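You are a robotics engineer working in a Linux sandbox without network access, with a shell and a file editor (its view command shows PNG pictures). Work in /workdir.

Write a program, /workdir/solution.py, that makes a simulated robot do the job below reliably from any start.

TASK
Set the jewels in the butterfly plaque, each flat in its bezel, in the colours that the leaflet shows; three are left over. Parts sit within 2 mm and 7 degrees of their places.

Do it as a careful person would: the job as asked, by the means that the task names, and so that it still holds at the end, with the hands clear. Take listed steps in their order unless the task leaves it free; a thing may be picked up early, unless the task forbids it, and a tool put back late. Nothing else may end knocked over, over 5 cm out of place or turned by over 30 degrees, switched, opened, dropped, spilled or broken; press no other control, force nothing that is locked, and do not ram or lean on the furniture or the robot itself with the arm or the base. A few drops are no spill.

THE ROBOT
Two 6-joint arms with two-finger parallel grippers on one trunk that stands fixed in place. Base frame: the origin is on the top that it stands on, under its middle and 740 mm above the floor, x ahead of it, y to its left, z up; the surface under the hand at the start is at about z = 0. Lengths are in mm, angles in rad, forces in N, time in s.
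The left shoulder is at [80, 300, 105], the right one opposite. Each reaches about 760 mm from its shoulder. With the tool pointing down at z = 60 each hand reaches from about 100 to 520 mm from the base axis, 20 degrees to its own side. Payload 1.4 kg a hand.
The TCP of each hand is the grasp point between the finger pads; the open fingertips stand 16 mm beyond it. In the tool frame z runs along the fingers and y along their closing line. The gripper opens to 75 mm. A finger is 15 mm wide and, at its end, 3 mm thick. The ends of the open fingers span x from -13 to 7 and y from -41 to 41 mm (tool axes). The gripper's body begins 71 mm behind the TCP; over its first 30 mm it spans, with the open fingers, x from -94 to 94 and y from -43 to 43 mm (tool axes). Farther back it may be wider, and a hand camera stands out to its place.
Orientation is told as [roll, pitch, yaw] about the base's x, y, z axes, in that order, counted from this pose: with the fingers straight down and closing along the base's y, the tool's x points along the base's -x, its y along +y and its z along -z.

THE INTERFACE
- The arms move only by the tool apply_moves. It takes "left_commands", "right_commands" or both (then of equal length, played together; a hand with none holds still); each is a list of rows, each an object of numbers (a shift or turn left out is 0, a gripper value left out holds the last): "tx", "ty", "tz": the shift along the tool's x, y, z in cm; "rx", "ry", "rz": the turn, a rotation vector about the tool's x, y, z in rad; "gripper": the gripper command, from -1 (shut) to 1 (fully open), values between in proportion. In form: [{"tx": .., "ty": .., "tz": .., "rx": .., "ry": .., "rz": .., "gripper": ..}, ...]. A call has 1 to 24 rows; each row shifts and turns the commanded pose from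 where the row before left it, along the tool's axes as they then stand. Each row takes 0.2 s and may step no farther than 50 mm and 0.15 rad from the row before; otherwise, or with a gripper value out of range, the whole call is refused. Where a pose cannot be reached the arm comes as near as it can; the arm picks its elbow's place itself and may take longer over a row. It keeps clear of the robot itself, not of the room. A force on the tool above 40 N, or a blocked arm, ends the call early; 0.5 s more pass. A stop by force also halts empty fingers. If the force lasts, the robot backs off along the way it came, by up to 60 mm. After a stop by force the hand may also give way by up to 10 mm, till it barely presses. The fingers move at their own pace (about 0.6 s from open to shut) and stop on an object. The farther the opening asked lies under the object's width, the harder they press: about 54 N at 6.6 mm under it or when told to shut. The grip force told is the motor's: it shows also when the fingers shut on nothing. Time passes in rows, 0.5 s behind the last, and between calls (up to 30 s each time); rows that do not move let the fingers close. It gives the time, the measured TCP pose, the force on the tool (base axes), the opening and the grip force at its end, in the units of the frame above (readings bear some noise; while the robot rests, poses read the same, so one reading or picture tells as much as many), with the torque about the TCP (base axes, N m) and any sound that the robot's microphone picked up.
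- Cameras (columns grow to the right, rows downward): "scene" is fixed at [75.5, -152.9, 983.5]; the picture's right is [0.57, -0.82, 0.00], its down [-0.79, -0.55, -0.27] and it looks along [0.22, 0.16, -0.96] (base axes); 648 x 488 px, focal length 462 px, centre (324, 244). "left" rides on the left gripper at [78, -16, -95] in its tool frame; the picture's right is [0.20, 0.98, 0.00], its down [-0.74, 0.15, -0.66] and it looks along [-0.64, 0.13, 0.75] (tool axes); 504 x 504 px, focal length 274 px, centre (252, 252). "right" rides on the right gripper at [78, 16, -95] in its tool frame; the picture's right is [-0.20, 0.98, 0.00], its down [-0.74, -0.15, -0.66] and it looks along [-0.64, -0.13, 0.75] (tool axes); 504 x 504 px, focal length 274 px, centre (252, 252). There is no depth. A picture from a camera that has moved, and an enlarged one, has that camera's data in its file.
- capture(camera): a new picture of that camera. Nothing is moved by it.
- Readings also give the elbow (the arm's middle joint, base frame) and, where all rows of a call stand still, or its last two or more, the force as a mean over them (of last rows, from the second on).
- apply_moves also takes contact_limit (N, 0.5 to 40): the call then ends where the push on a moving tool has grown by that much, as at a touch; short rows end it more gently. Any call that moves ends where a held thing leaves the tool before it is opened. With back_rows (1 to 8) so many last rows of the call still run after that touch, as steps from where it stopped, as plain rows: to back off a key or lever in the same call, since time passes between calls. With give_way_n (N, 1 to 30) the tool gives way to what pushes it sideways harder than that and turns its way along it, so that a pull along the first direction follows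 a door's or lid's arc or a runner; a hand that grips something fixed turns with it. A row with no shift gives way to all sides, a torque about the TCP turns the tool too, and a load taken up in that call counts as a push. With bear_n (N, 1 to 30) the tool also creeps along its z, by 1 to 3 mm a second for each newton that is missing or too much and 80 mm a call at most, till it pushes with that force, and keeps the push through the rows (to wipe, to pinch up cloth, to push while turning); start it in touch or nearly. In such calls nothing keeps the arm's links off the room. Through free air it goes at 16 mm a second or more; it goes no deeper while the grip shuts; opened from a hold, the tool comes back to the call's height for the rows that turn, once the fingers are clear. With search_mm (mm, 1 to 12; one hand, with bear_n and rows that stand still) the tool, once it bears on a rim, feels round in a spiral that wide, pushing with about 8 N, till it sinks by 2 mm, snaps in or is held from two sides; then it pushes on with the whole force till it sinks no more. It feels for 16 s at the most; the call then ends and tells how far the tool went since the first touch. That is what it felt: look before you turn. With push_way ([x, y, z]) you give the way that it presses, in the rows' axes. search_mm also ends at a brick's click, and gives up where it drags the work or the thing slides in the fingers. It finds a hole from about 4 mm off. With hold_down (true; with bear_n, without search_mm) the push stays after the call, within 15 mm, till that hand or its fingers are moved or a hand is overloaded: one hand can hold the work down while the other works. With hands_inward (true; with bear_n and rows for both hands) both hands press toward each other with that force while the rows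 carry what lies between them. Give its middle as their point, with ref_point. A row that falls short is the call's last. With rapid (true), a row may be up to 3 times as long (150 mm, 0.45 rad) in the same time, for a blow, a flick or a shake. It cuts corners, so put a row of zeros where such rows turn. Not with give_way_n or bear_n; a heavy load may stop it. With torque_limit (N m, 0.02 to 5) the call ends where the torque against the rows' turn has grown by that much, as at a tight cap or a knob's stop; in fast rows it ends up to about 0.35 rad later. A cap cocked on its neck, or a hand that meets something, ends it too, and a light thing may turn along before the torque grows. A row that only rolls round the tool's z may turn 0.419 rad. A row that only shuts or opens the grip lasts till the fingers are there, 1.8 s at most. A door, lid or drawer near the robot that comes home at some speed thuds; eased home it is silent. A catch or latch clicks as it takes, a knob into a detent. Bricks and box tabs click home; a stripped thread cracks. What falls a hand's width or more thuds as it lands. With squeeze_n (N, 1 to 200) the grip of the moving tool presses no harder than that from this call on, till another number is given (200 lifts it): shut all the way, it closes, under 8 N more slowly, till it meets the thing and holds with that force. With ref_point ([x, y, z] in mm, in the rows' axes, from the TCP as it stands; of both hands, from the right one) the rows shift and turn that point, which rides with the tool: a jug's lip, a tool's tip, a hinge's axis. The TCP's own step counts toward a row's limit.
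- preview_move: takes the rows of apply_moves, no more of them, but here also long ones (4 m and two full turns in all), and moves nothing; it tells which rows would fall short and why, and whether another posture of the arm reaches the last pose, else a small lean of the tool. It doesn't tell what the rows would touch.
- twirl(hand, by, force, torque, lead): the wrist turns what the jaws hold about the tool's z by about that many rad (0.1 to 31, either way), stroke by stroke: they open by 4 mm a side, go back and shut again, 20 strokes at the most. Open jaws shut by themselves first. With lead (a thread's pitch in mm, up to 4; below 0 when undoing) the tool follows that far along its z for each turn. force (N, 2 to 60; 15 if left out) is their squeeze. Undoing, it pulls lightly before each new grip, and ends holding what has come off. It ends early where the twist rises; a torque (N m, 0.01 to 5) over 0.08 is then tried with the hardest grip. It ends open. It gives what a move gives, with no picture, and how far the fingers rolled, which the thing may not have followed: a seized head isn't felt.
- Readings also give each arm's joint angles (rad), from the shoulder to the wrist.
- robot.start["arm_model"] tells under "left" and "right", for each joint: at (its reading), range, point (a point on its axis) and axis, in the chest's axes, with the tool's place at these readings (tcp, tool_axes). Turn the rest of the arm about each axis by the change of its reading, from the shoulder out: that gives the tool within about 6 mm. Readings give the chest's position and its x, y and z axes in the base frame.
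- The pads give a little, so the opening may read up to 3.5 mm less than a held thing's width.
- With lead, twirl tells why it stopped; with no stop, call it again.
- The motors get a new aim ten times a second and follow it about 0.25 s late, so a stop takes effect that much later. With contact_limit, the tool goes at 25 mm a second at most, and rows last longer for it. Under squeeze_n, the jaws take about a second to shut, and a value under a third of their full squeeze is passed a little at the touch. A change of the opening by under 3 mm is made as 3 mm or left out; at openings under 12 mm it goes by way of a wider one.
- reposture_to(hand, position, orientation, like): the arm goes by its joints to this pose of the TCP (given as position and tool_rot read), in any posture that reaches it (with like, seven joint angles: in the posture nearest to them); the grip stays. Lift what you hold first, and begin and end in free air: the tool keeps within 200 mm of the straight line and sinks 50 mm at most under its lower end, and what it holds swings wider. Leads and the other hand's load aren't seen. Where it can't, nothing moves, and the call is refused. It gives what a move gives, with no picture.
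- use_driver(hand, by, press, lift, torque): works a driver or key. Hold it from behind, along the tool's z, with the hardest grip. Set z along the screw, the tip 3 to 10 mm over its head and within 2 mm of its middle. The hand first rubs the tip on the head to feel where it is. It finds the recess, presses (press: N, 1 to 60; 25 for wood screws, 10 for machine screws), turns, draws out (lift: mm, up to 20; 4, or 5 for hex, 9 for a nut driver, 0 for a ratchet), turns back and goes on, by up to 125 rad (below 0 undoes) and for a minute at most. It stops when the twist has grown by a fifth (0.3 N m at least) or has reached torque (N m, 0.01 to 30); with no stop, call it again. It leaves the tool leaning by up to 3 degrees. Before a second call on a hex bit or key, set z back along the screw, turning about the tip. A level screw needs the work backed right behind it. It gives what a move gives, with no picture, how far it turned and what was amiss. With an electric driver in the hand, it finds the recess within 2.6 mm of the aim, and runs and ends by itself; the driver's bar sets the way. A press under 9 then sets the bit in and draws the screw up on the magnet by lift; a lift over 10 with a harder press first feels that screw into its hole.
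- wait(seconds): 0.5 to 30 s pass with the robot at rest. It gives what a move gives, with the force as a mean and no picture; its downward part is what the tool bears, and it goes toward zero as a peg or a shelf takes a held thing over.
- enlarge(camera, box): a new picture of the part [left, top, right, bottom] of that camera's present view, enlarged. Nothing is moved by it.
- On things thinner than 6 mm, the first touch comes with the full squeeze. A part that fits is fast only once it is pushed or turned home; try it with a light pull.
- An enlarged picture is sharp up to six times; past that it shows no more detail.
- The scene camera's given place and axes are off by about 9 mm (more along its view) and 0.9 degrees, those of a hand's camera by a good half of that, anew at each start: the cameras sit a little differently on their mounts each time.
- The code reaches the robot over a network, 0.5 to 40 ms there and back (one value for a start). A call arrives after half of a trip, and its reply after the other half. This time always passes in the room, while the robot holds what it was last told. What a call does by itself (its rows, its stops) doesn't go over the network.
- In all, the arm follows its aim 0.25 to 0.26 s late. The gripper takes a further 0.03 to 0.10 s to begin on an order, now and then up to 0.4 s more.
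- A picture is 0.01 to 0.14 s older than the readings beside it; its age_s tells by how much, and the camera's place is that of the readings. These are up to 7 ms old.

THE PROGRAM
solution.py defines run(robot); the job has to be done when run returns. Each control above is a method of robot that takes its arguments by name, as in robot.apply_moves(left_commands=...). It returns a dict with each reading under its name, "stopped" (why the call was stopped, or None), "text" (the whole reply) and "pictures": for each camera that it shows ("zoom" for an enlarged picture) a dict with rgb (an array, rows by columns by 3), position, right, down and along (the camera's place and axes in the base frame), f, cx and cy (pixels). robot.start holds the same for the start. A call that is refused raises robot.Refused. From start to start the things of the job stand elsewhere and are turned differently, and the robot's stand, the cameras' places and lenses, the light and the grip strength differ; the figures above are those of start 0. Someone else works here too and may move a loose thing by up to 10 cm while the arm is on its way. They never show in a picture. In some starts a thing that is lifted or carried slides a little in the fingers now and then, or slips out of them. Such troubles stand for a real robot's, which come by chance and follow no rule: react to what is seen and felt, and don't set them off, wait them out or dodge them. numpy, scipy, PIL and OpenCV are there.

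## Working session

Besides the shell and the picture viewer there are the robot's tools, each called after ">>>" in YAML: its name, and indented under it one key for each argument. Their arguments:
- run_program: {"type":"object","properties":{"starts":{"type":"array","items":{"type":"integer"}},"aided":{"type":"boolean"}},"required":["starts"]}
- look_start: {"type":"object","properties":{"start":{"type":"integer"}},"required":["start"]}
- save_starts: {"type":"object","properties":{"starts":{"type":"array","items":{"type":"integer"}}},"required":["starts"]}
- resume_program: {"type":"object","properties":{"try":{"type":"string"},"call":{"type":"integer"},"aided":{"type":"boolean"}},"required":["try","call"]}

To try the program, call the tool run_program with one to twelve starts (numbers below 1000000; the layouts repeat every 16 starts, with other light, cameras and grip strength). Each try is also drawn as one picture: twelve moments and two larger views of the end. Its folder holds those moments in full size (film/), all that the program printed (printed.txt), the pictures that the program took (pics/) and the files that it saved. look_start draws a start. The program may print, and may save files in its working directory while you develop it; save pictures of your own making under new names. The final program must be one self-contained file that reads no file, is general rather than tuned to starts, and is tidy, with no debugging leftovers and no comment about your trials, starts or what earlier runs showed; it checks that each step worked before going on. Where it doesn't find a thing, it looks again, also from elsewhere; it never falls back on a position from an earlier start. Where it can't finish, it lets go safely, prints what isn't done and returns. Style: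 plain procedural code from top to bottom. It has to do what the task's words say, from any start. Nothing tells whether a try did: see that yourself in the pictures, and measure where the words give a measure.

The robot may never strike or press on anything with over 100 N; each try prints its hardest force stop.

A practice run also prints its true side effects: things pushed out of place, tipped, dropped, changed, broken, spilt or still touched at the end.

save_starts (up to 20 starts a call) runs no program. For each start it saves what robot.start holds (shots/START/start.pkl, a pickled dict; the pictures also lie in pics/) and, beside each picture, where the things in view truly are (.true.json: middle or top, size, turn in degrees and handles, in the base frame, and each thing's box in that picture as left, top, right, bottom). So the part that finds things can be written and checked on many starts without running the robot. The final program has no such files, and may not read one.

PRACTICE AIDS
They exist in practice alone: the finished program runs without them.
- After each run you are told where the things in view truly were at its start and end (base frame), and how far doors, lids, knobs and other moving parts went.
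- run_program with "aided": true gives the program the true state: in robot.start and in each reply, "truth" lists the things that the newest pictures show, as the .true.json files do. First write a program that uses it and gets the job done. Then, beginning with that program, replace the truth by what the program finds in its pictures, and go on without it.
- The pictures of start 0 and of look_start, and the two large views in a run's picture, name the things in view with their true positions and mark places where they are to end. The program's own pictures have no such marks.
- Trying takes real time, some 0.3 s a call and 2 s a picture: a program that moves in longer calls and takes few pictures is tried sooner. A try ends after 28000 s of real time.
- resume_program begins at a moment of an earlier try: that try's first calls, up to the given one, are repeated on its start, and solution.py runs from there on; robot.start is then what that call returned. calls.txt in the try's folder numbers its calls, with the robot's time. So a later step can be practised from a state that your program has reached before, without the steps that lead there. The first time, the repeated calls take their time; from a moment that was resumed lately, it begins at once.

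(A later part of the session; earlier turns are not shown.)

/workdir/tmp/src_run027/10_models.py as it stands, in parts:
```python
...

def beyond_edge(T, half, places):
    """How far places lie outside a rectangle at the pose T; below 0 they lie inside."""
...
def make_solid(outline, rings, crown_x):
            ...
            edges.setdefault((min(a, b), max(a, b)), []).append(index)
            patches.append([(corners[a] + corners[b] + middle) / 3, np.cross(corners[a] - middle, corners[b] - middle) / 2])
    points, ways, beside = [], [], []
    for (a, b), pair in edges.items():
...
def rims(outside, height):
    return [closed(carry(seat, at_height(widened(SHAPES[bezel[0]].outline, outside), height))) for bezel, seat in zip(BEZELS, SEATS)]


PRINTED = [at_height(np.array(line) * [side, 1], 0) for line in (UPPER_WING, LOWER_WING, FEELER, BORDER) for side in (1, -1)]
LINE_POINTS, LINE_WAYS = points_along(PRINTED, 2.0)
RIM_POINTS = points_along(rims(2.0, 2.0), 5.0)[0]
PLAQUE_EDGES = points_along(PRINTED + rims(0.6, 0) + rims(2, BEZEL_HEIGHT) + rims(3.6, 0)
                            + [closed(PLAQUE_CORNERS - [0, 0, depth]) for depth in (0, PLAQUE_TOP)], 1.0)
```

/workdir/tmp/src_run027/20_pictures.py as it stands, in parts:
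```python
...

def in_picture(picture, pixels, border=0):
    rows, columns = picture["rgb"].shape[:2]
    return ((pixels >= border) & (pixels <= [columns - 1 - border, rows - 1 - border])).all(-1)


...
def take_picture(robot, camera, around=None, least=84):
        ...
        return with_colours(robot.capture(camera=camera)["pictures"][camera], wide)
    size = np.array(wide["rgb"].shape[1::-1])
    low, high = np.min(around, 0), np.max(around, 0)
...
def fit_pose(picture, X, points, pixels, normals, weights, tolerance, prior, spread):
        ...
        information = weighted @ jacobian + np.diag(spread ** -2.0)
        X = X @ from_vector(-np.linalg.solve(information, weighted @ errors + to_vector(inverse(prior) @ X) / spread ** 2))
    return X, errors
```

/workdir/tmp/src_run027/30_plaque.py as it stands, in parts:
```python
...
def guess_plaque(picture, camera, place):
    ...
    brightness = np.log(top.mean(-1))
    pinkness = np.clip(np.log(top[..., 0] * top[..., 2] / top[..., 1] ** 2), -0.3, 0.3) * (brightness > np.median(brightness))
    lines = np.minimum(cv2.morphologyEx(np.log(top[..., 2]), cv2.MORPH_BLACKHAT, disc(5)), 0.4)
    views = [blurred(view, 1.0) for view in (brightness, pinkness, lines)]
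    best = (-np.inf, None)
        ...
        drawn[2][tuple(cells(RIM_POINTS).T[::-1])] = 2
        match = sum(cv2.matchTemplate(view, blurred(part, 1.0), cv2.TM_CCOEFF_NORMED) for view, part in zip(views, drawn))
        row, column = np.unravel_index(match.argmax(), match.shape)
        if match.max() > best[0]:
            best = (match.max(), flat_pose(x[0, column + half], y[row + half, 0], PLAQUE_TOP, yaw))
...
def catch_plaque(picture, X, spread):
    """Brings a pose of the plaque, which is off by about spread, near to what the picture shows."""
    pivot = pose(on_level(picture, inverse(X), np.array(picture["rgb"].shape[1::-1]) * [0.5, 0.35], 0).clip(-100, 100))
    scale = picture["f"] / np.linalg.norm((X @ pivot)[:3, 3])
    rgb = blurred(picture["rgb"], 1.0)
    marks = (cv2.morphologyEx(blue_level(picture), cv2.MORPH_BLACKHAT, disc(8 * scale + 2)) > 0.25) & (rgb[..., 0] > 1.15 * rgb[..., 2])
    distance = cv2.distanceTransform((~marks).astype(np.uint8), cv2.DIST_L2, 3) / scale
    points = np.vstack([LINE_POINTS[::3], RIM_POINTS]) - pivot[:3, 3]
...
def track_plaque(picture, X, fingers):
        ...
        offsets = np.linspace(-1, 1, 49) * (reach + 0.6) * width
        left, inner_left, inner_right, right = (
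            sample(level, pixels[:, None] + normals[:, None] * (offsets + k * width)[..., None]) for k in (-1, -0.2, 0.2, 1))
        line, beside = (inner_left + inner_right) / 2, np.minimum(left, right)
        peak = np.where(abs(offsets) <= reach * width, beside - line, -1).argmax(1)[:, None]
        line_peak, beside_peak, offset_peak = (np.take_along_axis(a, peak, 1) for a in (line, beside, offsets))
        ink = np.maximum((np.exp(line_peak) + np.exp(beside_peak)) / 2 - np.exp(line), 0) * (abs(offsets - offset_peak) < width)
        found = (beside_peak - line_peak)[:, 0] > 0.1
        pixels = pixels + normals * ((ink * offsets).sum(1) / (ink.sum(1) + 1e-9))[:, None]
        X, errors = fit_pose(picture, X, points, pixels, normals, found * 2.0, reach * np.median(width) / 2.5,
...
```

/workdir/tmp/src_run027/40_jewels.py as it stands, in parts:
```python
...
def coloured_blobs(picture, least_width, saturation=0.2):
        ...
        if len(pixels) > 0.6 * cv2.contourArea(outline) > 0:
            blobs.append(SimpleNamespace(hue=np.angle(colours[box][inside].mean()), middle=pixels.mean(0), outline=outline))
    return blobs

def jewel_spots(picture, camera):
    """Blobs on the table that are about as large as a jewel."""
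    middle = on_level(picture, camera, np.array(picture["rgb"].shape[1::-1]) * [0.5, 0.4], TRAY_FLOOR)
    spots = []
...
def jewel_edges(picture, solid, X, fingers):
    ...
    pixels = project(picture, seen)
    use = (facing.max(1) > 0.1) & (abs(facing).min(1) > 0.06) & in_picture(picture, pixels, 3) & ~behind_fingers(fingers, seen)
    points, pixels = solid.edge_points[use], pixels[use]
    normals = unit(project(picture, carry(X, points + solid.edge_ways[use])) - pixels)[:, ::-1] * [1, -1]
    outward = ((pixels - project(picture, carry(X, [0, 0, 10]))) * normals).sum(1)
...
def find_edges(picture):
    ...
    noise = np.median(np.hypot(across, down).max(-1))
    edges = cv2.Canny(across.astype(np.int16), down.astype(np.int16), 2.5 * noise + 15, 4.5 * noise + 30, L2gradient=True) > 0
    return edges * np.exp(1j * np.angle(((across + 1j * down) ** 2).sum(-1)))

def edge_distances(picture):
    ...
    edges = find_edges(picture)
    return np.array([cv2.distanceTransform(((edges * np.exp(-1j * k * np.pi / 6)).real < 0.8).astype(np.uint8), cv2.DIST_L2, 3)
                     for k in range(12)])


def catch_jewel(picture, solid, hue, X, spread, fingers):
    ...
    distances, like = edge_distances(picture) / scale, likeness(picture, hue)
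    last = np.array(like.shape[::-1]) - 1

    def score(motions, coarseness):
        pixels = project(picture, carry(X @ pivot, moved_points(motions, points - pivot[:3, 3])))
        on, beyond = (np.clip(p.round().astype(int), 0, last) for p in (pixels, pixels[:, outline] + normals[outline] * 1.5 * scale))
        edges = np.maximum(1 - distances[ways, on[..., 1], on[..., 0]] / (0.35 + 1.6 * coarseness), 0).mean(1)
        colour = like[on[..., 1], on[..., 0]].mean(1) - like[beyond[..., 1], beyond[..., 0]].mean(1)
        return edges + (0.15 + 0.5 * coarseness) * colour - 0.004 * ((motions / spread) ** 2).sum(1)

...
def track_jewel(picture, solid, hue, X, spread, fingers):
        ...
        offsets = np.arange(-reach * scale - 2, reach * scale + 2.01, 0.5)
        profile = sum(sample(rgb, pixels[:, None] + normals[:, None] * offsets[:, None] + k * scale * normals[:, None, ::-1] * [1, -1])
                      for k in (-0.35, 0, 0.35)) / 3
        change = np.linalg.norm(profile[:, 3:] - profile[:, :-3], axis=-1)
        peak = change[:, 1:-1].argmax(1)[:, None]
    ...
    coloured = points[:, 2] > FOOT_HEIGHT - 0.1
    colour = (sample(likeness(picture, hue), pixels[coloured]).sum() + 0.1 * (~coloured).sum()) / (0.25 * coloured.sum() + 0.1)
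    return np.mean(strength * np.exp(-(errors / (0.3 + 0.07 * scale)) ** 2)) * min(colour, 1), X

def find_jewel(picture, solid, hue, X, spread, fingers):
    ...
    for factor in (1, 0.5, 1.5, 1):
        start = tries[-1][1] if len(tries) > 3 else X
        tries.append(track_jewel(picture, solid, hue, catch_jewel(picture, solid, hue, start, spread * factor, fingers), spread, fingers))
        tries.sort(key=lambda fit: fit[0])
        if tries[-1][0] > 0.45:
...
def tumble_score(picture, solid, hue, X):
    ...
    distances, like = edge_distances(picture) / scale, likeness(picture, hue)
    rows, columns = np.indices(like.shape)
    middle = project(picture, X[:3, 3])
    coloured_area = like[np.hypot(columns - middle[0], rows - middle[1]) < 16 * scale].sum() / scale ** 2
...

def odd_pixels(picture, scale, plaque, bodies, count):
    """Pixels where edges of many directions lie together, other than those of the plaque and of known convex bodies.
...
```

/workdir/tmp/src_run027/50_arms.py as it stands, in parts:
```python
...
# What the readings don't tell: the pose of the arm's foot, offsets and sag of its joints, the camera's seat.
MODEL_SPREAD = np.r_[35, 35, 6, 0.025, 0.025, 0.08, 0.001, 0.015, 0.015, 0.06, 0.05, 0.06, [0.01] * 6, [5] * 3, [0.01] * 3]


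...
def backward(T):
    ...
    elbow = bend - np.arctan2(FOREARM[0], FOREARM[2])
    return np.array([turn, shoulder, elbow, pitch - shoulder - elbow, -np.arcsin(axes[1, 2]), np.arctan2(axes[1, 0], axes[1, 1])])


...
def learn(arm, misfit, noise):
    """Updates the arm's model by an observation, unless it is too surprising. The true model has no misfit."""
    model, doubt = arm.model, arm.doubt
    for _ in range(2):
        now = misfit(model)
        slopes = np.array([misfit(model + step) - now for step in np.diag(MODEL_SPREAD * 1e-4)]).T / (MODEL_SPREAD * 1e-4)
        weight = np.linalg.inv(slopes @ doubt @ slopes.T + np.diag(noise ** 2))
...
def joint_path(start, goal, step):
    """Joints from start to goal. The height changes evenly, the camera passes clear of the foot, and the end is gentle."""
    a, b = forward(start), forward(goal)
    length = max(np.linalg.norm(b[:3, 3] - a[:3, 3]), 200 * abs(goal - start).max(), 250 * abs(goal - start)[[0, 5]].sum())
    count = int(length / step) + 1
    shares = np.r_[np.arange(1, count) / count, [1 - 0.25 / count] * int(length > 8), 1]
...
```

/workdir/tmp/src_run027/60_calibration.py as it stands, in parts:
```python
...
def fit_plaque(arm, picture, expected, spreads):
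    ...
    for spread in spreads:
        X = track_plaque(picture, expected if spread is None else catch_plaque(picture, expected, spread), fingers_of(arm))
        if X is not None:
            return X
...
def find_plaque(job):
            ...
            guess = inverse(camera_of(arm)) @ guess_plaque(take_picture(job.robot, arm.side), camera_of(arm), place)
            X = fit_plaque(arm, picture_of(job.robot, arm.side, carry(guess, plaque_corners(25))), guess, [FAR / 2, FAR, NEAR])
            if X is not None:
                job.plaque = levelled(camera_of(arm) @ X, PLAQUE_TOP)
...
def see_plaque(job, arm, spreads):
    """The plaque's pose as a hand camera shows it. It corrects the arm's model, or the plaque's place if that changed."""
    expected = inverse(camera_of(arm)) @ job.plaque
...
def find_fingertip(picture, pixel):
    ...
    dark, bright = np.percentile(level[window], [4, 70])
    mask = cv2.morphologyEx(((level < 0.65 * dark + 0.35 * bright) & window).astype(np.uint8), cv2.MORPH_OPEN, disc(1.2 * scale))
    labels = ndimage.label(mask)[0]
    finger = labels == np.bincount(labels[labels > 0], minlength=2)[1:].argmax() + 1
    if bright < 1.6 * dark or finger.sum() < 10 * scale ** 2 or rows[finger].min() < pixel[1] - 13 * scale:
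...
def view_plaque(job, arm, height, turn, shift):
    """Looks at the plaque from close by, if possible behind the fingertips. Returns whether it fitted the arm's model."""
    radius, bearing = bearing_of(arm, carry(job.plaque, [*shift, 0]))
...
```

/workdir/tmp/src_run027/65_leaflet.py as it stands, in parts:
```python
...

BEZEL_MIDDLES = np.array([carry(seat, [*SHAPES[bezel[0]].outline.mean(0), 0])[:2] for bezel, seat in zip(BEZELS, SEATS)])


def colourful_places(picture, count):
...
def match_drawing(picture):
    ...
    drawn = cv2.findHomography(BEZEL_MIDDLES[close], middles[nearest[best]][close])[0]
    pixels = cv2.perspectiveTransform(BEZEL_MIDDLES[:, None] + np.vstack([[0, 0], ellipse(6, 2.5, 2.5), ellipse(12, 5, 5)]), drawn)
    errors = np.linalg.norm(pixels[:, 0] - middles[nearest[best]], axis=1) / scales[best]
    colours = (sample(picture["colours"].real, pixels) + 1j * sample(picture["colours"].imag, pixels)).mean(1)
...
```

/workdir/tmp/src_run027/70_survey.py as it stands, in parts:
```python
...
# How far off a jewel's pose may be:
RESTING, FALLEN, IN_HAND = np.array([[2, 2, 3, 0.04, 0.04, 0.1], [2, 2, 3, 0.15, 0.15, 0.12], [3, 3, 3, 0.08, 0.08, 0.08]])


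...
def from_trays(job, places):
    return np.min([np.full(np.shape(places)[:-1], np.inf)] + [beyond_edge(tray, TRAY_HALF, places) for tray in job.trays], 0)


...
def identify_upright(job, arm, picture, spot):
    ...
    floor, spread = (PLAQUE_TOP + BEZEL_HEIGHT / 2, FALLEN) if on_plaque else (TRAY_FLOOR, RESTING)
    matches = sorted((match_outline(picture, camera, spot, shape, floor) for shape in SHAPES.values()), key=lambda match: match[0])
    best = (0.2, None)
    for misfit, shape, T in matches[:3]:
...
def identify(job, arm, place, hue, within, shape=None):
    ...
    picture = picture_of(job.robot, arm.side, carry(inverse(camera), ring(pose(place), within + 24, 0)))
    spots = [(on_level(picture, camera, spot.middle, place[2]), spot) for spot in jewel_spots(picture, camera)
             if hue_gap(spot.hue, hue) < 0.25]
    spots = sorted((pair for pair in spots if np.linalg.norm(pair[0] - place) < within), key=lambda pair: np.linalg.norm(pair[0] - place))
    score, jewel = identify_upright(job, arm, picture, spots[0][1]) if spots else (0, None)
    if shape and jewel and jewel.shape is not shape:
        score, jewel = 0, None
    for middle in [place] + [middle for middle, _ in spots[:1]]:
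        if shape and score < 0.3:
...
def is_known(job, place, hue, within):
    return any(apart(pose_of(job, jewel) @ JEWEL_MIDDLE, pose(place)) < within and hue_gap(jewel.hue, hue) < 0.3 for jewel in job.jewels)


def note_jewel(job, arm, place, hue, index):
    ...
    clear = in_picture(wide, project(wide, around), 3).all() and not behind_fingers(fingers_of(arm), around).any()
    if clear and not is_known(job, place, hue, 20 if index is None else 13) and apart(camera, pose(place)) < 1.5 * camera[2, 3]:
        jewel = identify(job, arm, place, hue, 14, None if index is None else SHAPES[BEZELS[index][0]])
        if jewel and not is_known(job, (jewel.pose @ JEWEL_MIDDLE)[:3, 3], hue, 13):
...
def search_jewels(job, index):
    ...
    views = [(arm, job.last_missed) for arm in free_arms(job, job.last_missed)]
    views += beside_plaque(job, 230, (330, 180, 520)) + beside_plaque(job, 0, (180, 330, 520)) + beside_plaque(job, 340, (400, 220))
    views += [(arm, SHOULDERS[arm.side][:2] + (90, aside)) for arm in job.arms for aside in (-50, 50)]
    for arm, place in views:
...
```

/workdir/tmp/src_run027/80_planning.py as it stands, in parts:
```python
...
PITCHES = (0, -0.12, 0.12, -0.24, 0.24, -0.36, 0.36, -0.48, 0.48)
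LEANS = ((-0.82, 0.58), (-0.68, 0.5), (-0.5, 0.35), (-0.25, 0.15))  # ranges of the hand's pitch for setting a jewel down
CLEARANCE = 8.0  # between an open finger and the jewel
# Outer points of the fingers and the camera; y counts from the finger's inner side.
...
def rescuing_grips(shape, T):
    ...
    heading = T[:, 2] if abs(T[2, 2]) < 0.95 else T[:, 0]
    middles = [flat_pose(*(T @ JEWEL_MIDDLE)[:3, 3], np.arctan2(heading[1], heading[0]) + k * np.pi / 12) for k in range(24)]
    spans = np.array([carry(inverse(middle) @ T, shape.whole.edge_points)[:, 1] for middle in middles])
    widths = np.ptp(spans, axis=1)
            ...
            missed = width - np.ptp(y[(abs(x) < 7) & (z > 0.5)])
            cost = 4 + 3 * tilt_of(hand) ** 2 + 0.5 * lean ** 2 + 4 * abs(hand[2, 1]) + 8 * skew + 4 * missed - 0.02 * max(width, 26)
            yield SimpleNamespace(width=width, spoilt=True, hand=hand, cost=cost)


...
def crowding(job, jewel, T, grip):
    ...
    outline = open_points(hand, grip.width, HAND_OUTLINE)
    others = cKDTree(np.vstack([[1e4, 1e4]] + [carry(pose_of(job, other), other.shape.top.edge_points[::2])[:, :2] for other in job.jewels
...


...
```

```bash
cd /workdir/dev && cat > e.py <<'E'
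from ed import *
M,P,Q,J,A,C,L,S,N,H,B='10_models.py 20_pictures.py 30_plaque.py 40_jewels.py 50_arms.py 60_calibration.py 65_leaflet.py 70_survey.py 80_planning.py 85_handling.py 90_job.py'.split()
sub(M,'''            patches.append([(corners[a] + corners[b] + middle) / 3, np.cross(corners[a] - middle, corners[b] - middle) / 2])
''','''            area = np.cross(corners[a] - middle, corners[b] - middle) / 2
            patches.append([(corners[a] + corners[b] + middle) / 3, area])
''')
sub(M,'''    return [closed(carry(seat, at_height(widened(SHAPES[bezel[0]].outline, outside), height))) for bezel, seat in zip(BEZELS, SEATS)]
''','''    return [closed(carry(seat, at_height(widened(SHAPES[bezel[0]].outline, outside), height)))
            for bezel, seat in zip(BEZELS, SEATS)]
''')
sub(M,'''PRINTED = [at_height(np.array(line) * [side, 1], 0) for line in (UPPER_WING, LOWER_WING, FEELER, BORDER) for side in (1, -1)]
''','''PRINTED = [at_height(np.array(line) * [side, 1], 0)
           for line in (UPPER_WING, LOWER_WING, FEELER, BORDER) for side in (1, -1)]
''')
sub(M,'''for depth in (0, PLAQUE_TOP)], 1.0)
''','''for depth in (0, PLAQUE_TOP)], 1.0)

''')
sub(P,'''        X = X @ from_vector(-np.linalg.solve(information, weighted @ errors + to_vector(inverse(prior) @ X) / spread ** 2))
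''','''        gradient = weighted @ errors + to_vector(inverse(prior) @ X) / spread ** 2
        X = X @ from_vector(-np.linalg.solve(information, gradient))
''')
sub(Q,'''    pinkness = np.clip(np.log(top[..., 0] * top[..., 2] / top[..., 1] ** 2), -0.3, 0.3) * (brightness > np.median(brightness))
''','''    pinkness = np.clip(np.log(top[..., 0] * top[..., 2] / top[..., 1] ** 2), -0.3, 0.3)
    pinkness *= brightness > np.median(brightness)
''')
sub(Q,'''        match = sum(cv2.matchTemplate(view, blurred(part, 1.0), cv2.TM_CCOEFF_NORMED) for view, part in zip(views, drawn))
''','''        match = sum(cv2.matchTemplate(view, blurred(part, 1.0), cv2.TM_CCOEFF_NORMED)
                    for view, part in zip(views, drawn))
''')
sub(Q,'''    pivot = pose(on_level(picture, inverse(X), np.array(picture["rgb"].shape[1::-1]) * [0.5, 0.35], 0).clip(-100, 100))
''','''    pivot = pose(on_level(picture, inverse(X), size_of(picture) * [0.5, 0.35], 0).clip(-100, 100))
''')
sub(Q,'''    marks = (cv2.morphologyEx(blue_level(picture), cv2.MORPH_BLACKHAT, disc(8 * scale + 2)) > 0.25) & (rgb[..., 0] > 1.15 * rgb[..., 2])
''','''    marks = cv2.morphologyEx(blue_level(picture), cv2.MORPH_BLACKHAT, disc(8 * scale + 2)) > 0.25
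    marks &= rgb[..., 0] > 1.15 * rgb[..., 2]
''')
sub(Q,'''        left, inner_left, inner_right, right = (
            sample(level, pixels[:, None] + normals[:, None] * (offsets + k * width)[..., None]) for k in (-1, -0.2, 0.2, 1))
''','''        left, inner_left, inner_right, right = (
            sample(level, pixels[:, None] + normals[:, None] * (offsets + k * width)[..., None])
            for k in (-1, -0.2, 0.2, 1))
''')
sub(Q,'''        ink = np.maximum((np.exp(line_peak) + np.exp(beside_peak)) / 2 - np.exp(line), 0) * (abs(offsets - offset_peak) < width)
''','''        ink = np.maximum((np.exp(line_peak) + np.exp(beside_peak)) / 2 - np.exp(line), 0)
        ink *= abs(offsets - offset_peak) < width
''')
sub(P,'''def in_picture(picture, pixels, border=0):
    rows, columns = picture["rgb"].shape[:2]
    return ((pixels >= border) & (pixels <= [columns - 1 - border, rows - 1 - border])).all(-1)
''','''def size_of(picture):
    return np.array(picture["rgb"].shape[1::-1])


def in_picture(picture, pixels, border=0):
    return ((pixels >= border) & (pixels <= size_of(picture) - 1 - border)).all(-1)


def nearest_pixels(picture, pixels):
    """The rows and the columns of the picture that lie nearest to pixels."""
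    pixels = np.clip(pixels.round().astype(int), 0, size_of(picture) - 1)
    return pixels[..., 1], pixels[..., 0]
''')
sub(P,'size = np.array(wide["rgb"].shape[1::-1])','size = size_of(wide)')
sub(J,'np.array(picture["rgb"].shape[1::-1]) * [0.5, 0.4]','size_of(picture) * [0.5, 0.4]')
sub(J,'''            blobs.append(SimpleNamespace(hue=np.angle(colours[box][inside].mean()), middle=pixels.mean(0), outline=outline))
''','''            hue = np.angle(colours[box][inside].mean())
            blobs.append(SimpleNamespace(hue=hue, middle=pixels.mean(0), outline=outline))
''')
sub(J,'''    use = (facing.max(1) > 0.1) & (abs(facing).min(1) > 0.06) & in_picture(picture, pixels, 3) & ~behind_fingers(fingers, seen)
''','''    use = (facing.max(1) > 0.1) & (abs(facing).min(1) > 0.06)
    use &= in_picture(picture, pixels, 3) & ~behind_fingers(fingers, seen)
''')
sub(J,'''    edges = cv2.Canny(across.astype(np.int16), down.astype(np.int16), 2.5 * noise + 15, 4.5 * noise + 30, L2gradient=True) > 0
''','''    weak, strong = 2.5 * noise + 15, 4.5 * noise + 30
    edges = cv2.Canny(across.astype(np.int16), down.astype(np.int16), weak, strong, L2gradient=True) > 0
''')
sub(J,'''    return np.array([cv2.distanceTransform(((edges * np.exp(-1j * k * np.pi / 6)).real < 0.8).astype(np.uint8), cv2.DIST_L2, 3)
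                     for k in range(12)])
''','''    masks = [(edges * np.exp(-1j * k * np.pi / 6)).real < 0.8 for k in range(12)]
    return np.array([cv2.distanceTransform(mask.astype(np.uint8), cv2.DIST_L2, 3) for mask in masks])
''')
sub(J,'''    last = np.array(like.shape[::-1]) - 1
''','')
sub(J,'''        on, beyond = (np.clip(p.round().astype(int), 0, last) for p in (pixels, pixels[:, outline] + normals[outline] * 1.5 * scale))
        edges = np.maximum(1 - distances[ways, on[..., 1], on[..., 0]] / (0.35 + 1.6 * coarseness), 0).mean(1)
        colour = like[on[..., 1], on[..., 0]].mean(1) - like[beyond[..., 1], beyond[..., 0]].mean(1)
''','''        rows, columns = nearest_pixels(picture, pixels)
        beyond = nearest_pixels(picture, pixels[:, outline] + normals[outline] * 1.5 * scale)
        edges = np.maximum(1 - distances[ways, rows, columns] / (0.35 + 1.6 * coarseness), 0).mean(1)
        colour = like[rows, columns].mean(1) - like[beyond].mean(1)
''')
sub(J,'''        profile = sum(sample(rgb, pixels[:, None] + normals[:, None] * offsets[:, None] + k * scale * normals[:, None, ::-1] * [1, -1])
                      for k in (-0.35, 0, 0.35)) / 3
''','''        across, along = pixels[:, None] + normals[:, None] * offsets[:, None], normals[:, None, ::-1] * [1, -1]
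        profile = sum(sample(rgb, across + k * scale * along) for k in (-0.35, 0, 0.35)) / 3
''')
sub(J,'''    colour = (sample(likeness(picture, hue), pixels[coloured]).sum() + 0.1 * (~coloured).sum()) / (0.25 * coloured.sum() + 0.1)
''','''    colour = sample(likeness(picture, hue), pixels[coloured]).sum() + 0.1 * (~coloured).sum()
    colour /= 0.25 * coloured.sum() + 0.1
''')
sub(J,'''        start = tries[-1][1] if len(tries) > 3 else X
        tries.append(track_jewel(picture, solid, hue, catch_jewel(picture, solid, hue, start, spread * factor, fingers), spread, fingers))
''','''        start = catch_jewel(picture, solid, hue, tries[-1][1] if len(tries) > 3 else X, spread * factor, fingers)
        tries.append(track_jewel(picture, solid, hue, start, spread, fingers))
''')
cut(J,'''    rows, columns = np.indices(like.shape)
    middle = project''','''def odd_pixels''','''    from_middle = np.linalg.norm(np.indices(like.shape).T - project(picture, X[:3, 3])[::-1], axis=-1).T
    coloured_area = like[from_middle < 16 * scale].sum() / scale ** 2
    e = np.random.default_rng(0).permutation(len(solid.edge_points))[:130]  # a sample of the edges
    p = np.random.default_rng(0).permutation(len(solid.patch_points))[:130]  # and of the patches
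    share = len(solid.patch_points) / len(p)
    sharp = (np.prod(solid.edge_normals[e], 1).sum(1) < 0.8) | (abs(solid.edge_points[e, 2] - FOOT_HEIGHT) < 0.1)
    coloured = solid.patch_points[p, 2] > FOOT_HEIGHT

    def pixels_of(motions, points):
        return project(picture, carry(X, moved_points(motions, points - JEWEL_MIDDLE[:3, 3])))

    def score(motions, coarseness):
        toward = Rotation.from_rotvec(-motions[:, 3:]).apply(eye)
        facing = np.einsum("nk,psk->snp", toward, solid.edge_normals[e], optimize=True)
        weights = (facing.max(0) > 0.1) * np.where(sharp | (facing.min(0) < 0), 1, 0.3)
        pixels = pixels_of(motions, solid.edge_points[e])
        along = pixels_of(motions, solid.edge_points[e] + solid.edge_ways[e]) - pixels
        ways = np.round(np.arctan2(along[..., 0], -along[..., 1]) * 12 / np.pi).astype(int) % 12
        rows, columns = nearest_pixels(picture, pixels)
        nearness = np.maximum(1 - distances[ways, rows, columns] / (0.4 + 2.5 * coarseness), 0)
        edges = (weights * nearness).sum(1) / weights.sum(1)
        areas = np.maximum(toward @ solid.patch_areas[p].T, 0) * share
        shown = areas * like[nearest_pixels(picture, pixels_of(motions, solid.patch_points[p]))]
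        colour = (shown @ np.where(coloured, 2, -1)) / (areas @ coloured + coloured_area + 40)
        height = -moved_points(motions * [0, 0, 0, 1, 1, 1], solid.corners - JEWEL_MIDDLE[:3, 3])[..., 2].min(1)
        return edges + (0.3 + 0.4 * coarseness) * colour - 0.07 * np.clip(height - 13.5, 0, 2.5)

    return score


def find_tumbled(picture, solid, hue, X, fingers):
    """The best fit of a jewel that lies any way up, with its middle near X in the camera's frame."""
    random, eye, score = np.random.default_rng(0), unit(inverse(X)[:3, 3]), tumble_score(picture, solid, hue, X)
    shifts = random.normal(size=(16000, 3)) * 5
    motions = np.c_[shifts - eye * shifts[:, 2:] / eye[2], Rotation.random(len(shifts), random_state=0).as_rotvec()]
    motions = motions[np.argsort(-np.concatenate([score(part, 1) for part in np.array_split(motions, 8)]))]
    for keep, coarseness in ((400, 0.8), (200, 0.6), (100, 0.45), (60, 0.3), (30, 0.2), (16, 0.1)):
        changes = random.normal(size=(keep, 3600 // keep, 6)) * np.r_[3.5, 3.5, 0, 0.3, 0.3, 0.3] * coarseness
        changes[:, 0] = 0
        tries = motions[:keep, None] + changes
        scores = score(tries.reshape(-1, 6), coarseness).reshape(keep, -1)
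        motions = tries[np.arange(keep), scores.argmax(1)][np.argsort(-scores.max(1))]
    starts = [X @ from_vector(motion) @ inverse(JEWEL_MIDDLE) for motion in motions]
    fits = [track_jewel(picture, solid, hue, start, np.r_[3, 3, 3, 0.2, 0.2, 0.2], fingers) for start in starts]
    ratings = score(np.array([to_vector(inverse(X) @ fit[1] @ JEWEL_MIDDLE) for fit in fits]), 0.1)
    return max((((rating + fit) / 2, found) for rating, (fit, found) in zip(ratings, fits)), key=lambda fit: fit[0])


''')
sub(A,'''MODEL_SPREAD = np.r_[35, 35, 6, 0.025, 0.025, 0.08, 0.001, 0.015, 0.015, 0.06, 0.05, 0.06, [0.01] * 6, [5] * 3, [0.01] * 3]
''','''MODEL_SPREAD = np.r_[[35, 35, 6, 0.025, 0.025, 0.08],
                     [0.001, 0.015, 0.015, 0.06, 0.05, 0.06], [0.01] * 6,
                     [5, 5, 5, 0.01, 0.01, 0.01]]
''')
sub(A,'''    return np.array([turn, shoulder, elbow, pitch - shoulder - elbow, -np.arcsin(axes[1, 2]), np.arctan2(axes[1, 0], axes[1, 1])])
''','''    roll, hand_turn = -np.arcsin(axes[1, 2]), np.arctan2(axes[1, 0], axes[1, 1])
    return np.array([turn, shoulder, elbow, pitch - shoulder - elbow, roll, hand_turn])
''')
sub(A,'''    model, doubt = arm.model, arm.doubt
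''','''    model, doubt, steps = arm.model, arm.doubt, MODEL_SPREAD * 1e-4
''')
sub(A,'''np.diag(MODEL_SPREAD * 1e-4)]).T / (MODEL_SPREAD * 1e-4)''','np.diag(steps)]).T / steps')
sub(A,'''"""Joints from start to goal. The height changes evenly, the camera passes clear of the foot, and the end is gentle."""''','''"""Joints from start to goal: the height changes evenly, the camera clears the foot, and the end is gentle."""''')
sub(A,'''    length = max(np.linalg.norm(b[:3, 3] - a[:3, 3]), 200 * abs(goal - start).max(), 250 * abs(goal - start)[[0, 5]].sum())
''','''    turns = abs(goal - start)
    length = max(np.linalg.norm(b[:3, 3] - a[:3, 3]), 200 * turns.max(), 250 * (turns[0] + turns[5]))
''')
sub(C,'''        X = track_plaque(picture, expected if spread is None else catch_plaque(picture, expected, spread), fingers_of(arm))
''','''        start = expected if spread is None else catch_plaque(picture, expected, spread)
        X = track_plaque(picture, start, fingers_of(arm))
''')
sub(C,'''            X = fit_plaque(arm, picture_of(job.robot, arm.side, carry(guess, plaque_corners(25))), guess, [FAR / 2, FAR, NEAR])
''','''            picture = picture_of(job.robot, arm.side, carry(guess, plaque_corners(25)))
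            X = fit_plaque(arm, picture, guess, [FAR / 2, FAR, NEAR])
''')
sub(C,'''"""The plaque's pose as a hand camera shows it. It corrects the arm's model, or the plaque's place if that changed."""''','''"""The plaque's pose as a hand camera shows it. It corrects the arm's model, or the place of a moved plaque."""''')
sub(C,'''    mask = cv2.morphologyEx(((level < 0.65 * dark + 0.35 * bright) & window).astype(np.uint8), cv2.MORPH_OPEN, disc(1.2 * scale))
    labels = ndimage.label(mask)[0]
''','''    mask = (level < 0.65 * dark + 0.35 * bright) & window
    labels = ndimage.label(cv2.morphologyEx(mask.astype(np.uint8), cv2.MORPH_OPEN, disc(1.2 * scale)))[0]
''')
sub(C,'''"""Looks at the plaque from close by, if possible behind the fingertips. Returns whether it fitted the arm's model."""''','''"""Looks at the plaque from close by, if possible behind the fingertips. Returns whether the view fitted."""''')
sub(L,'''BEZEL_MIDDLES = np.array([carry(seat, [*SHAPES[bezel[0]].outline.mean(0), 0])[:2] for bezel, seat in zip(BEZELS, SEATS)])
''','''BEZEL_MIDDLES = np.array([carry(seat, [*SHAPES[bezel[0]].outline.mean(0), 0])[:2]
                          for bezel, seat in zip(BEZELS, SEATS)])
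''')
sub(L,'''    pixels = cv2.perspectiveTransform(BEZEL_MIDDLES[:, None] + np.vstack([[0, 0], ellipse(6, 2.5, 2.5), ellipse(12, 5, 5)]), drawn)
''','''    patch = np.vstack([[0, 0], ellipse(6, 2.5, 2.5), ellipse(12, 5, 5)])
    pixels = cv2.perspectiveTransform(BEZEL_MIDDLES[:, None] + patch, drawn)
''')
sub(S,'''RESTING, FALLEN, IN_HAND = np.array([[2, 2, 3, 0.04, 0.04, 0.1], [2, 2, 3, 0.15, 0.15, 0.12], [3, 3, 3, 0.08, 0.08, 0.08]])
''','''RESTING = np.array([2, 2, 3, 0.04, 0.04, 0.1])
FALLEN = np.array([2, 2, 3, 0.15, 0.15, 0.12])
IN_HAND = np.array([3, 3, 3, 0.08, 0.08, 0.08])
''')
sub(S,'''    return np.min([np.full(np.shape(places)[:-1], np.inf)] + [beyond_edge(tray, TRAY_HALF, places) for tray in job.trays], 0)
''','''    return np.min([beyond_edge(tray, TRAY_HALF, places) for tray in job.trays], 0, initial=np.inf)
''')
sub(S,'''    matches = sorted((match_outline(picture, camera, spot, shape, floor) for shape in SHAPES.values()), key=lambda match: match[0])
''','''    matches = [match_outline(picture, camera, spot, shape, floor) for shape in SHAPES.values()]
    matches.sort(key=lambda match: match[0])
''')
sub(S,'''    spots = [(on_level(picture, camera, spot.middle, place[2]), spot) for spot in jewel_spots(picture, camera)
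             if hue_gap(spot.hue, hue) < 0.25]
    spots = sorted((pair for pair in spots if np.linalg.norm(pair[0] - place) < within), key=lambda pair: np.linalg.norm(pair[0] - place))
    score, jewel = identify_upright(job, arm, picture, spots[0][1]) if spots else (0, None)
''','''
    def middle_of(spot):
        return on_level(picture, camera, spot.middle, place[2])

    spots = [spot for spot in jewel_spots(picture, camera)
             if hue_gap(spot.hue, hue) < 0.25 and np.linalg.norm(middle_of(spot) - place) < within]
    spots.sort(key=lambda spot: np.linalg.norm(middle_of(spot) - place))
    score, jewel = identify_upright(job, arm, picture, spots[0]) if spots else (0, None)
''')
sub(S,'for middle in [place] + [middle for middle, _ in spots[:1]]:','for middle in [place] + [middle_of(spot) for spot in spots[:1]]:')
sub(S,'''    return any(apart(pose_of(job, jewel) @ JEWEL_MIDDLE, pose(place)) < within and hue_gap(jewel.hue, hue) < 0.3 for jewel in job.jewels)
''','''    return any(apart(pose_of(job, jewel) @ JEWEL_MIDDLE, pose(place)) < within and hue_gap(jewel.hue, hue) < 0.3
               for jewel in job.jewels)
''')
sub(S,'''    if clear and not is_known(job, place, hue, 20 if index is None else 13) and apart(camera, pose(place)) < 1.5 * camera[2, 3]:
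''','''    steep = apart(camera, pose(place)) < 1.5 * camera[2, 3]
    if clear and steep and not is_known(job, place, hue, 20 if index is None else 13):
''')
sub(S,'''    views += beside_plaque(job, 230, (330, 180, 520)) + beside_plaque(job, 0, (180, 330, 520)) + beside_plaque(job, 340, (400, 220))
''','''    for aside, distances in ((230, (330, 180, 520)), (0, (180, 330, 520)), (340, (400, 220))):
        views += beside_plaque(job, aside, distances)
''')
sub(N,'''LEANS = ((-0.82, 0.58), (-0.68, 0.5), (-0.5, 0.35), (-0.25, 0.15))  # ranges of the hand's pitch for setting a jewel down
''','''LEANS = ((-0.82, 0.58), (-0.68, 0.5), (-0.5, 0.35), (-0.25, 0.15))  # ranges of the hand's pitch for a tipped jewel
''')
sub(N,'''    middles = [flat_pose(*(T @ JEWEL_MIDDLE)[:3, 3], np.arctan2(heading[1], heading[0]) + k * np.pi / 12) for k in range(24)]
''','''    yaws = np.arctan2(heading[1], heading[0]) + np.arange(24) * np.pi / 12
    middles = [flat_pose(*(T @ JEWEL_MIDDLE)[:3, 3], yaw) for yaw in yaws]
''')
sub(N,'''            cost = 4 + 3 * tilt_of(hand) ** 2 + 0.5 * lean ** 2 + 4 * abs(hand[2, 1]) + 8 * skew + 4 * missed - 0.02 * max(width, 26)
''','''            cost = 4 + 3 * tilt_of(hand) ** 2 + 0.5 * lean ** 2 + 4 * abs(hand[2, 1])
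            cost += 8 * skew + 4 * missed - 0.02 * max(width, 26)
''')
cut(N,'''    others = cKDTree(np.vstack([[1e4''','''    outline_over -= 11''','''    others = [carry(pose_of(job, other), other.shape.top.edge_points[::2])[:, :2] for other in job.jewels
              if other is not jewel and apart(pose_of(job, other), hand) < 200]
    others = cKDTree(np.vstack([np.empty((0, 2))] + others))
    tips_over, outline_over = (points[:, 2] - np.where(from_plaque(job, points) < 3, PLAQUE_TOP, bottom)
                               for points in (tips, outline))
''')
sub(N,'''    """The easiest way for an arm to have a jewel at the pose T: its cost, and the one of the alike poses to take."""
    return min(((stance_cost(job, arm, jewel, alike, grip), alike) for alike in alike_poses(jewel.shape, T)), key=lambda stance: stance[0])
''','''    """The easiest way for an arm to have a jewel at the pose T: its cost, and the one of the alike poses to take."""
    stances = [(stance_cost(job, arm, jewel, alike, grip), alike) for alike in alike_poses(jewel.shape, T)]
    return min(stances, key=lambda stance: stance[0])
''')
sub(N,'''"""Free places for a jewel, each with a cost: where one was taken, amid four on a tray, and the table by the plaque."""''','''"""Free places for a jewel, each with a cost: where one was taken, down a tray's middle, and by the plaque."""''')
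sub(N,'''        relays += [(cost + stance_cost(job, arm, jewel, T, arm.grip) + 5 * tilt_of(T) * (1 + tilt_of(T)), T, place[2, 3])
                   for T in resting_poses(arm, place)]
''','''        for T in resting_poses(arm, place):
            leaning = 5 * tilt_of(T) * (1 + tilt_of(T))
            relays.append((cost + stance_cost(job, arm, jewel, T, arm.grip) + leaning, T, place[2, 3]))
''')
sub(H,'''    picture = picture_of(arm.robot, arm.side, ring(pose((X @ JEWEL_MIDDLE)[:3, 3]), abs(jewel.shape.outline).max() + 10, 0))
''','''    around = ring(pose((X @ JEWEL_MIDDLE)[:3, 3]), abs(jewel.shape.outline).max() + 10, 0)
    picture = picture_of(arm.robot, arm.side, around)
''')
sub(H,'''        tries.append(find_jewel(picture, solid, jewel.hue, X, spread * np.minimum(widening, [2, 2, 2, 4, 4, 4]), fingers_of(arm)))
''','''        wider = spread * np.minimum(widening, [2, 2, 2, 4, 4, 4])
        tries.append(find_jewel(picture, solid, jewel.hue, X, wider, fingers_of(arm)))
''')
sub(H,'''        if T is None or apart(T, jewel.pose) > CLEARANCE or np.linalg.norm(to_vector(inverse(T) @ jewel.pose)[3:]) > 0.25:
''','''        if T is None or apart(T, jewel.pose) > CLEARANCE or angle_between(T, jewel.pose) > 0.25:
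''')
sub(M,'''def beyond_edge(''','''def angle_between(A, B):
    return np.linalg.norm(to_vector(inverse(A) @ B)[3:])


def beyond_edge(''')
sub(B,'''    job = SimpleNamespace(robot=robot, arms=[make_arm(robot, side) for side in SHOULDERS], plaque=None, calibrated=False,
                          hues=None, jewels=[], trays=[], vacated=[], tried=[], last_missed=(300, 0))
''','''    job = SimpleNamespace(
        robot=robot, arms=[make_arm(robot, side) for side in SHOULDERS], calibrated=False, plaque=None, hues=None,
        jewels=[], trays=[], vacated=[], tried=[], last_missed=(300, 0))
''')
E
python e.py && cd .. && ./build.sh && awk 'length>120{print FILENAME":"FNR": "length}' src/*.py; cd dev; cat t9.py | head -30; python - <<'E'
from t6 import *
job=make(1);job.trays=[];print(from_trays(job,np.zeros((3,3))),from_trays(job,(1,2,0)))
j=job.jewels[0];job.jewels=[j];print(best_transfer(job,j,j.pose,None).cost)
E
```

```text
from dd import *
import time
D=drops();ims=[];ok=0;rng=np.random.default_rng(1)
sel=[int(a) for a in sys.argv[1:]] or [i for i,e in enumerate(D) if e['truth']['tilt']>20 or i%4==0];out=[];neg=[]
for i in sel:
    e=D[i];P=pic(e['n'],e['zoom']);cam=e['camera'];t=e['truth'];c=np.array(t['centre']);sh=SHAPES[t['name'].split()[1]]
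    if sh.name!=e['shape']: continue
    f='/workdir/tmp/cen%d.npy'%i
    c0=np.load(f) if os.path.exists(f) else c
    t0=time.time();s,Xj=find_tumbled(P,sh.whole,e['hue'],inverse(cam)@pose(c0+np.r_[rng.normal(size=2)*3,0]),e['fingers']);T=cam@Xj
    tl=np.degrees(tilt_of(T));good=abs(tl-t['tilt'])<8;ok+=good
    if good: np.save(f,carry(T,[0,0,8]))
    out.append(f"{i}:{s:.2f}"+('' if good else f"!{tl:.0f}/{t['tilt']}"))
    if not good or len(sel)<20:
        im=bright(P['rgb']);dots(im,jewel_edges(P,sh.whole,Xj,e['fingers'])[1],(255,0,255),1.2);im=im[100:404,100:404].copy();cv2.putText(im,f"{i} {sh.name[:4]} {s:.2f}",(3,22),0,0.7,(255,0,0),2);ims.append(im)
    if c[2]>22:
        B=[(e['plaque']@S)[:3,3] for S in SEATS];B=[b for b in B if 36<np.linalg.norm(b[:2]-c[:2])<52]
        if B:
            s,_=find_tumbled(P,sh.whole,e['hue'],inverse(cam)@pose(B[0]+[0,0,6]),e['fingers']);neg.append(f"{i}:{s:.2f}")
print(' '.join(out));print(ok,len(out),time.time()-t0);print('neg',' '.join(neg))
if ims: show(ims[:24],6,size=252)
inf inf
0.7268013348172706
```

```bash
cd /workdir; ls; wc -l src/*.py solution.py
```

```text
__pycache__
build.sh
dev
lib.py
pics
runs
shots
solution.py
src
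start0
tmp
   228 src/10_models.py
   127 src/20_pictures.py
    92 src/30_plaque.py
   221 src/40_jewels.py
   214 src/50_arms.py
   213 src/60_calibration.py
    66 src/65_leaflet.py
   179 src/70_survey.py
   147 src/80_planning.py
   181 src/85_handling.py
   110 src/90_job.py
  1778 solution.py
  3556 total
```

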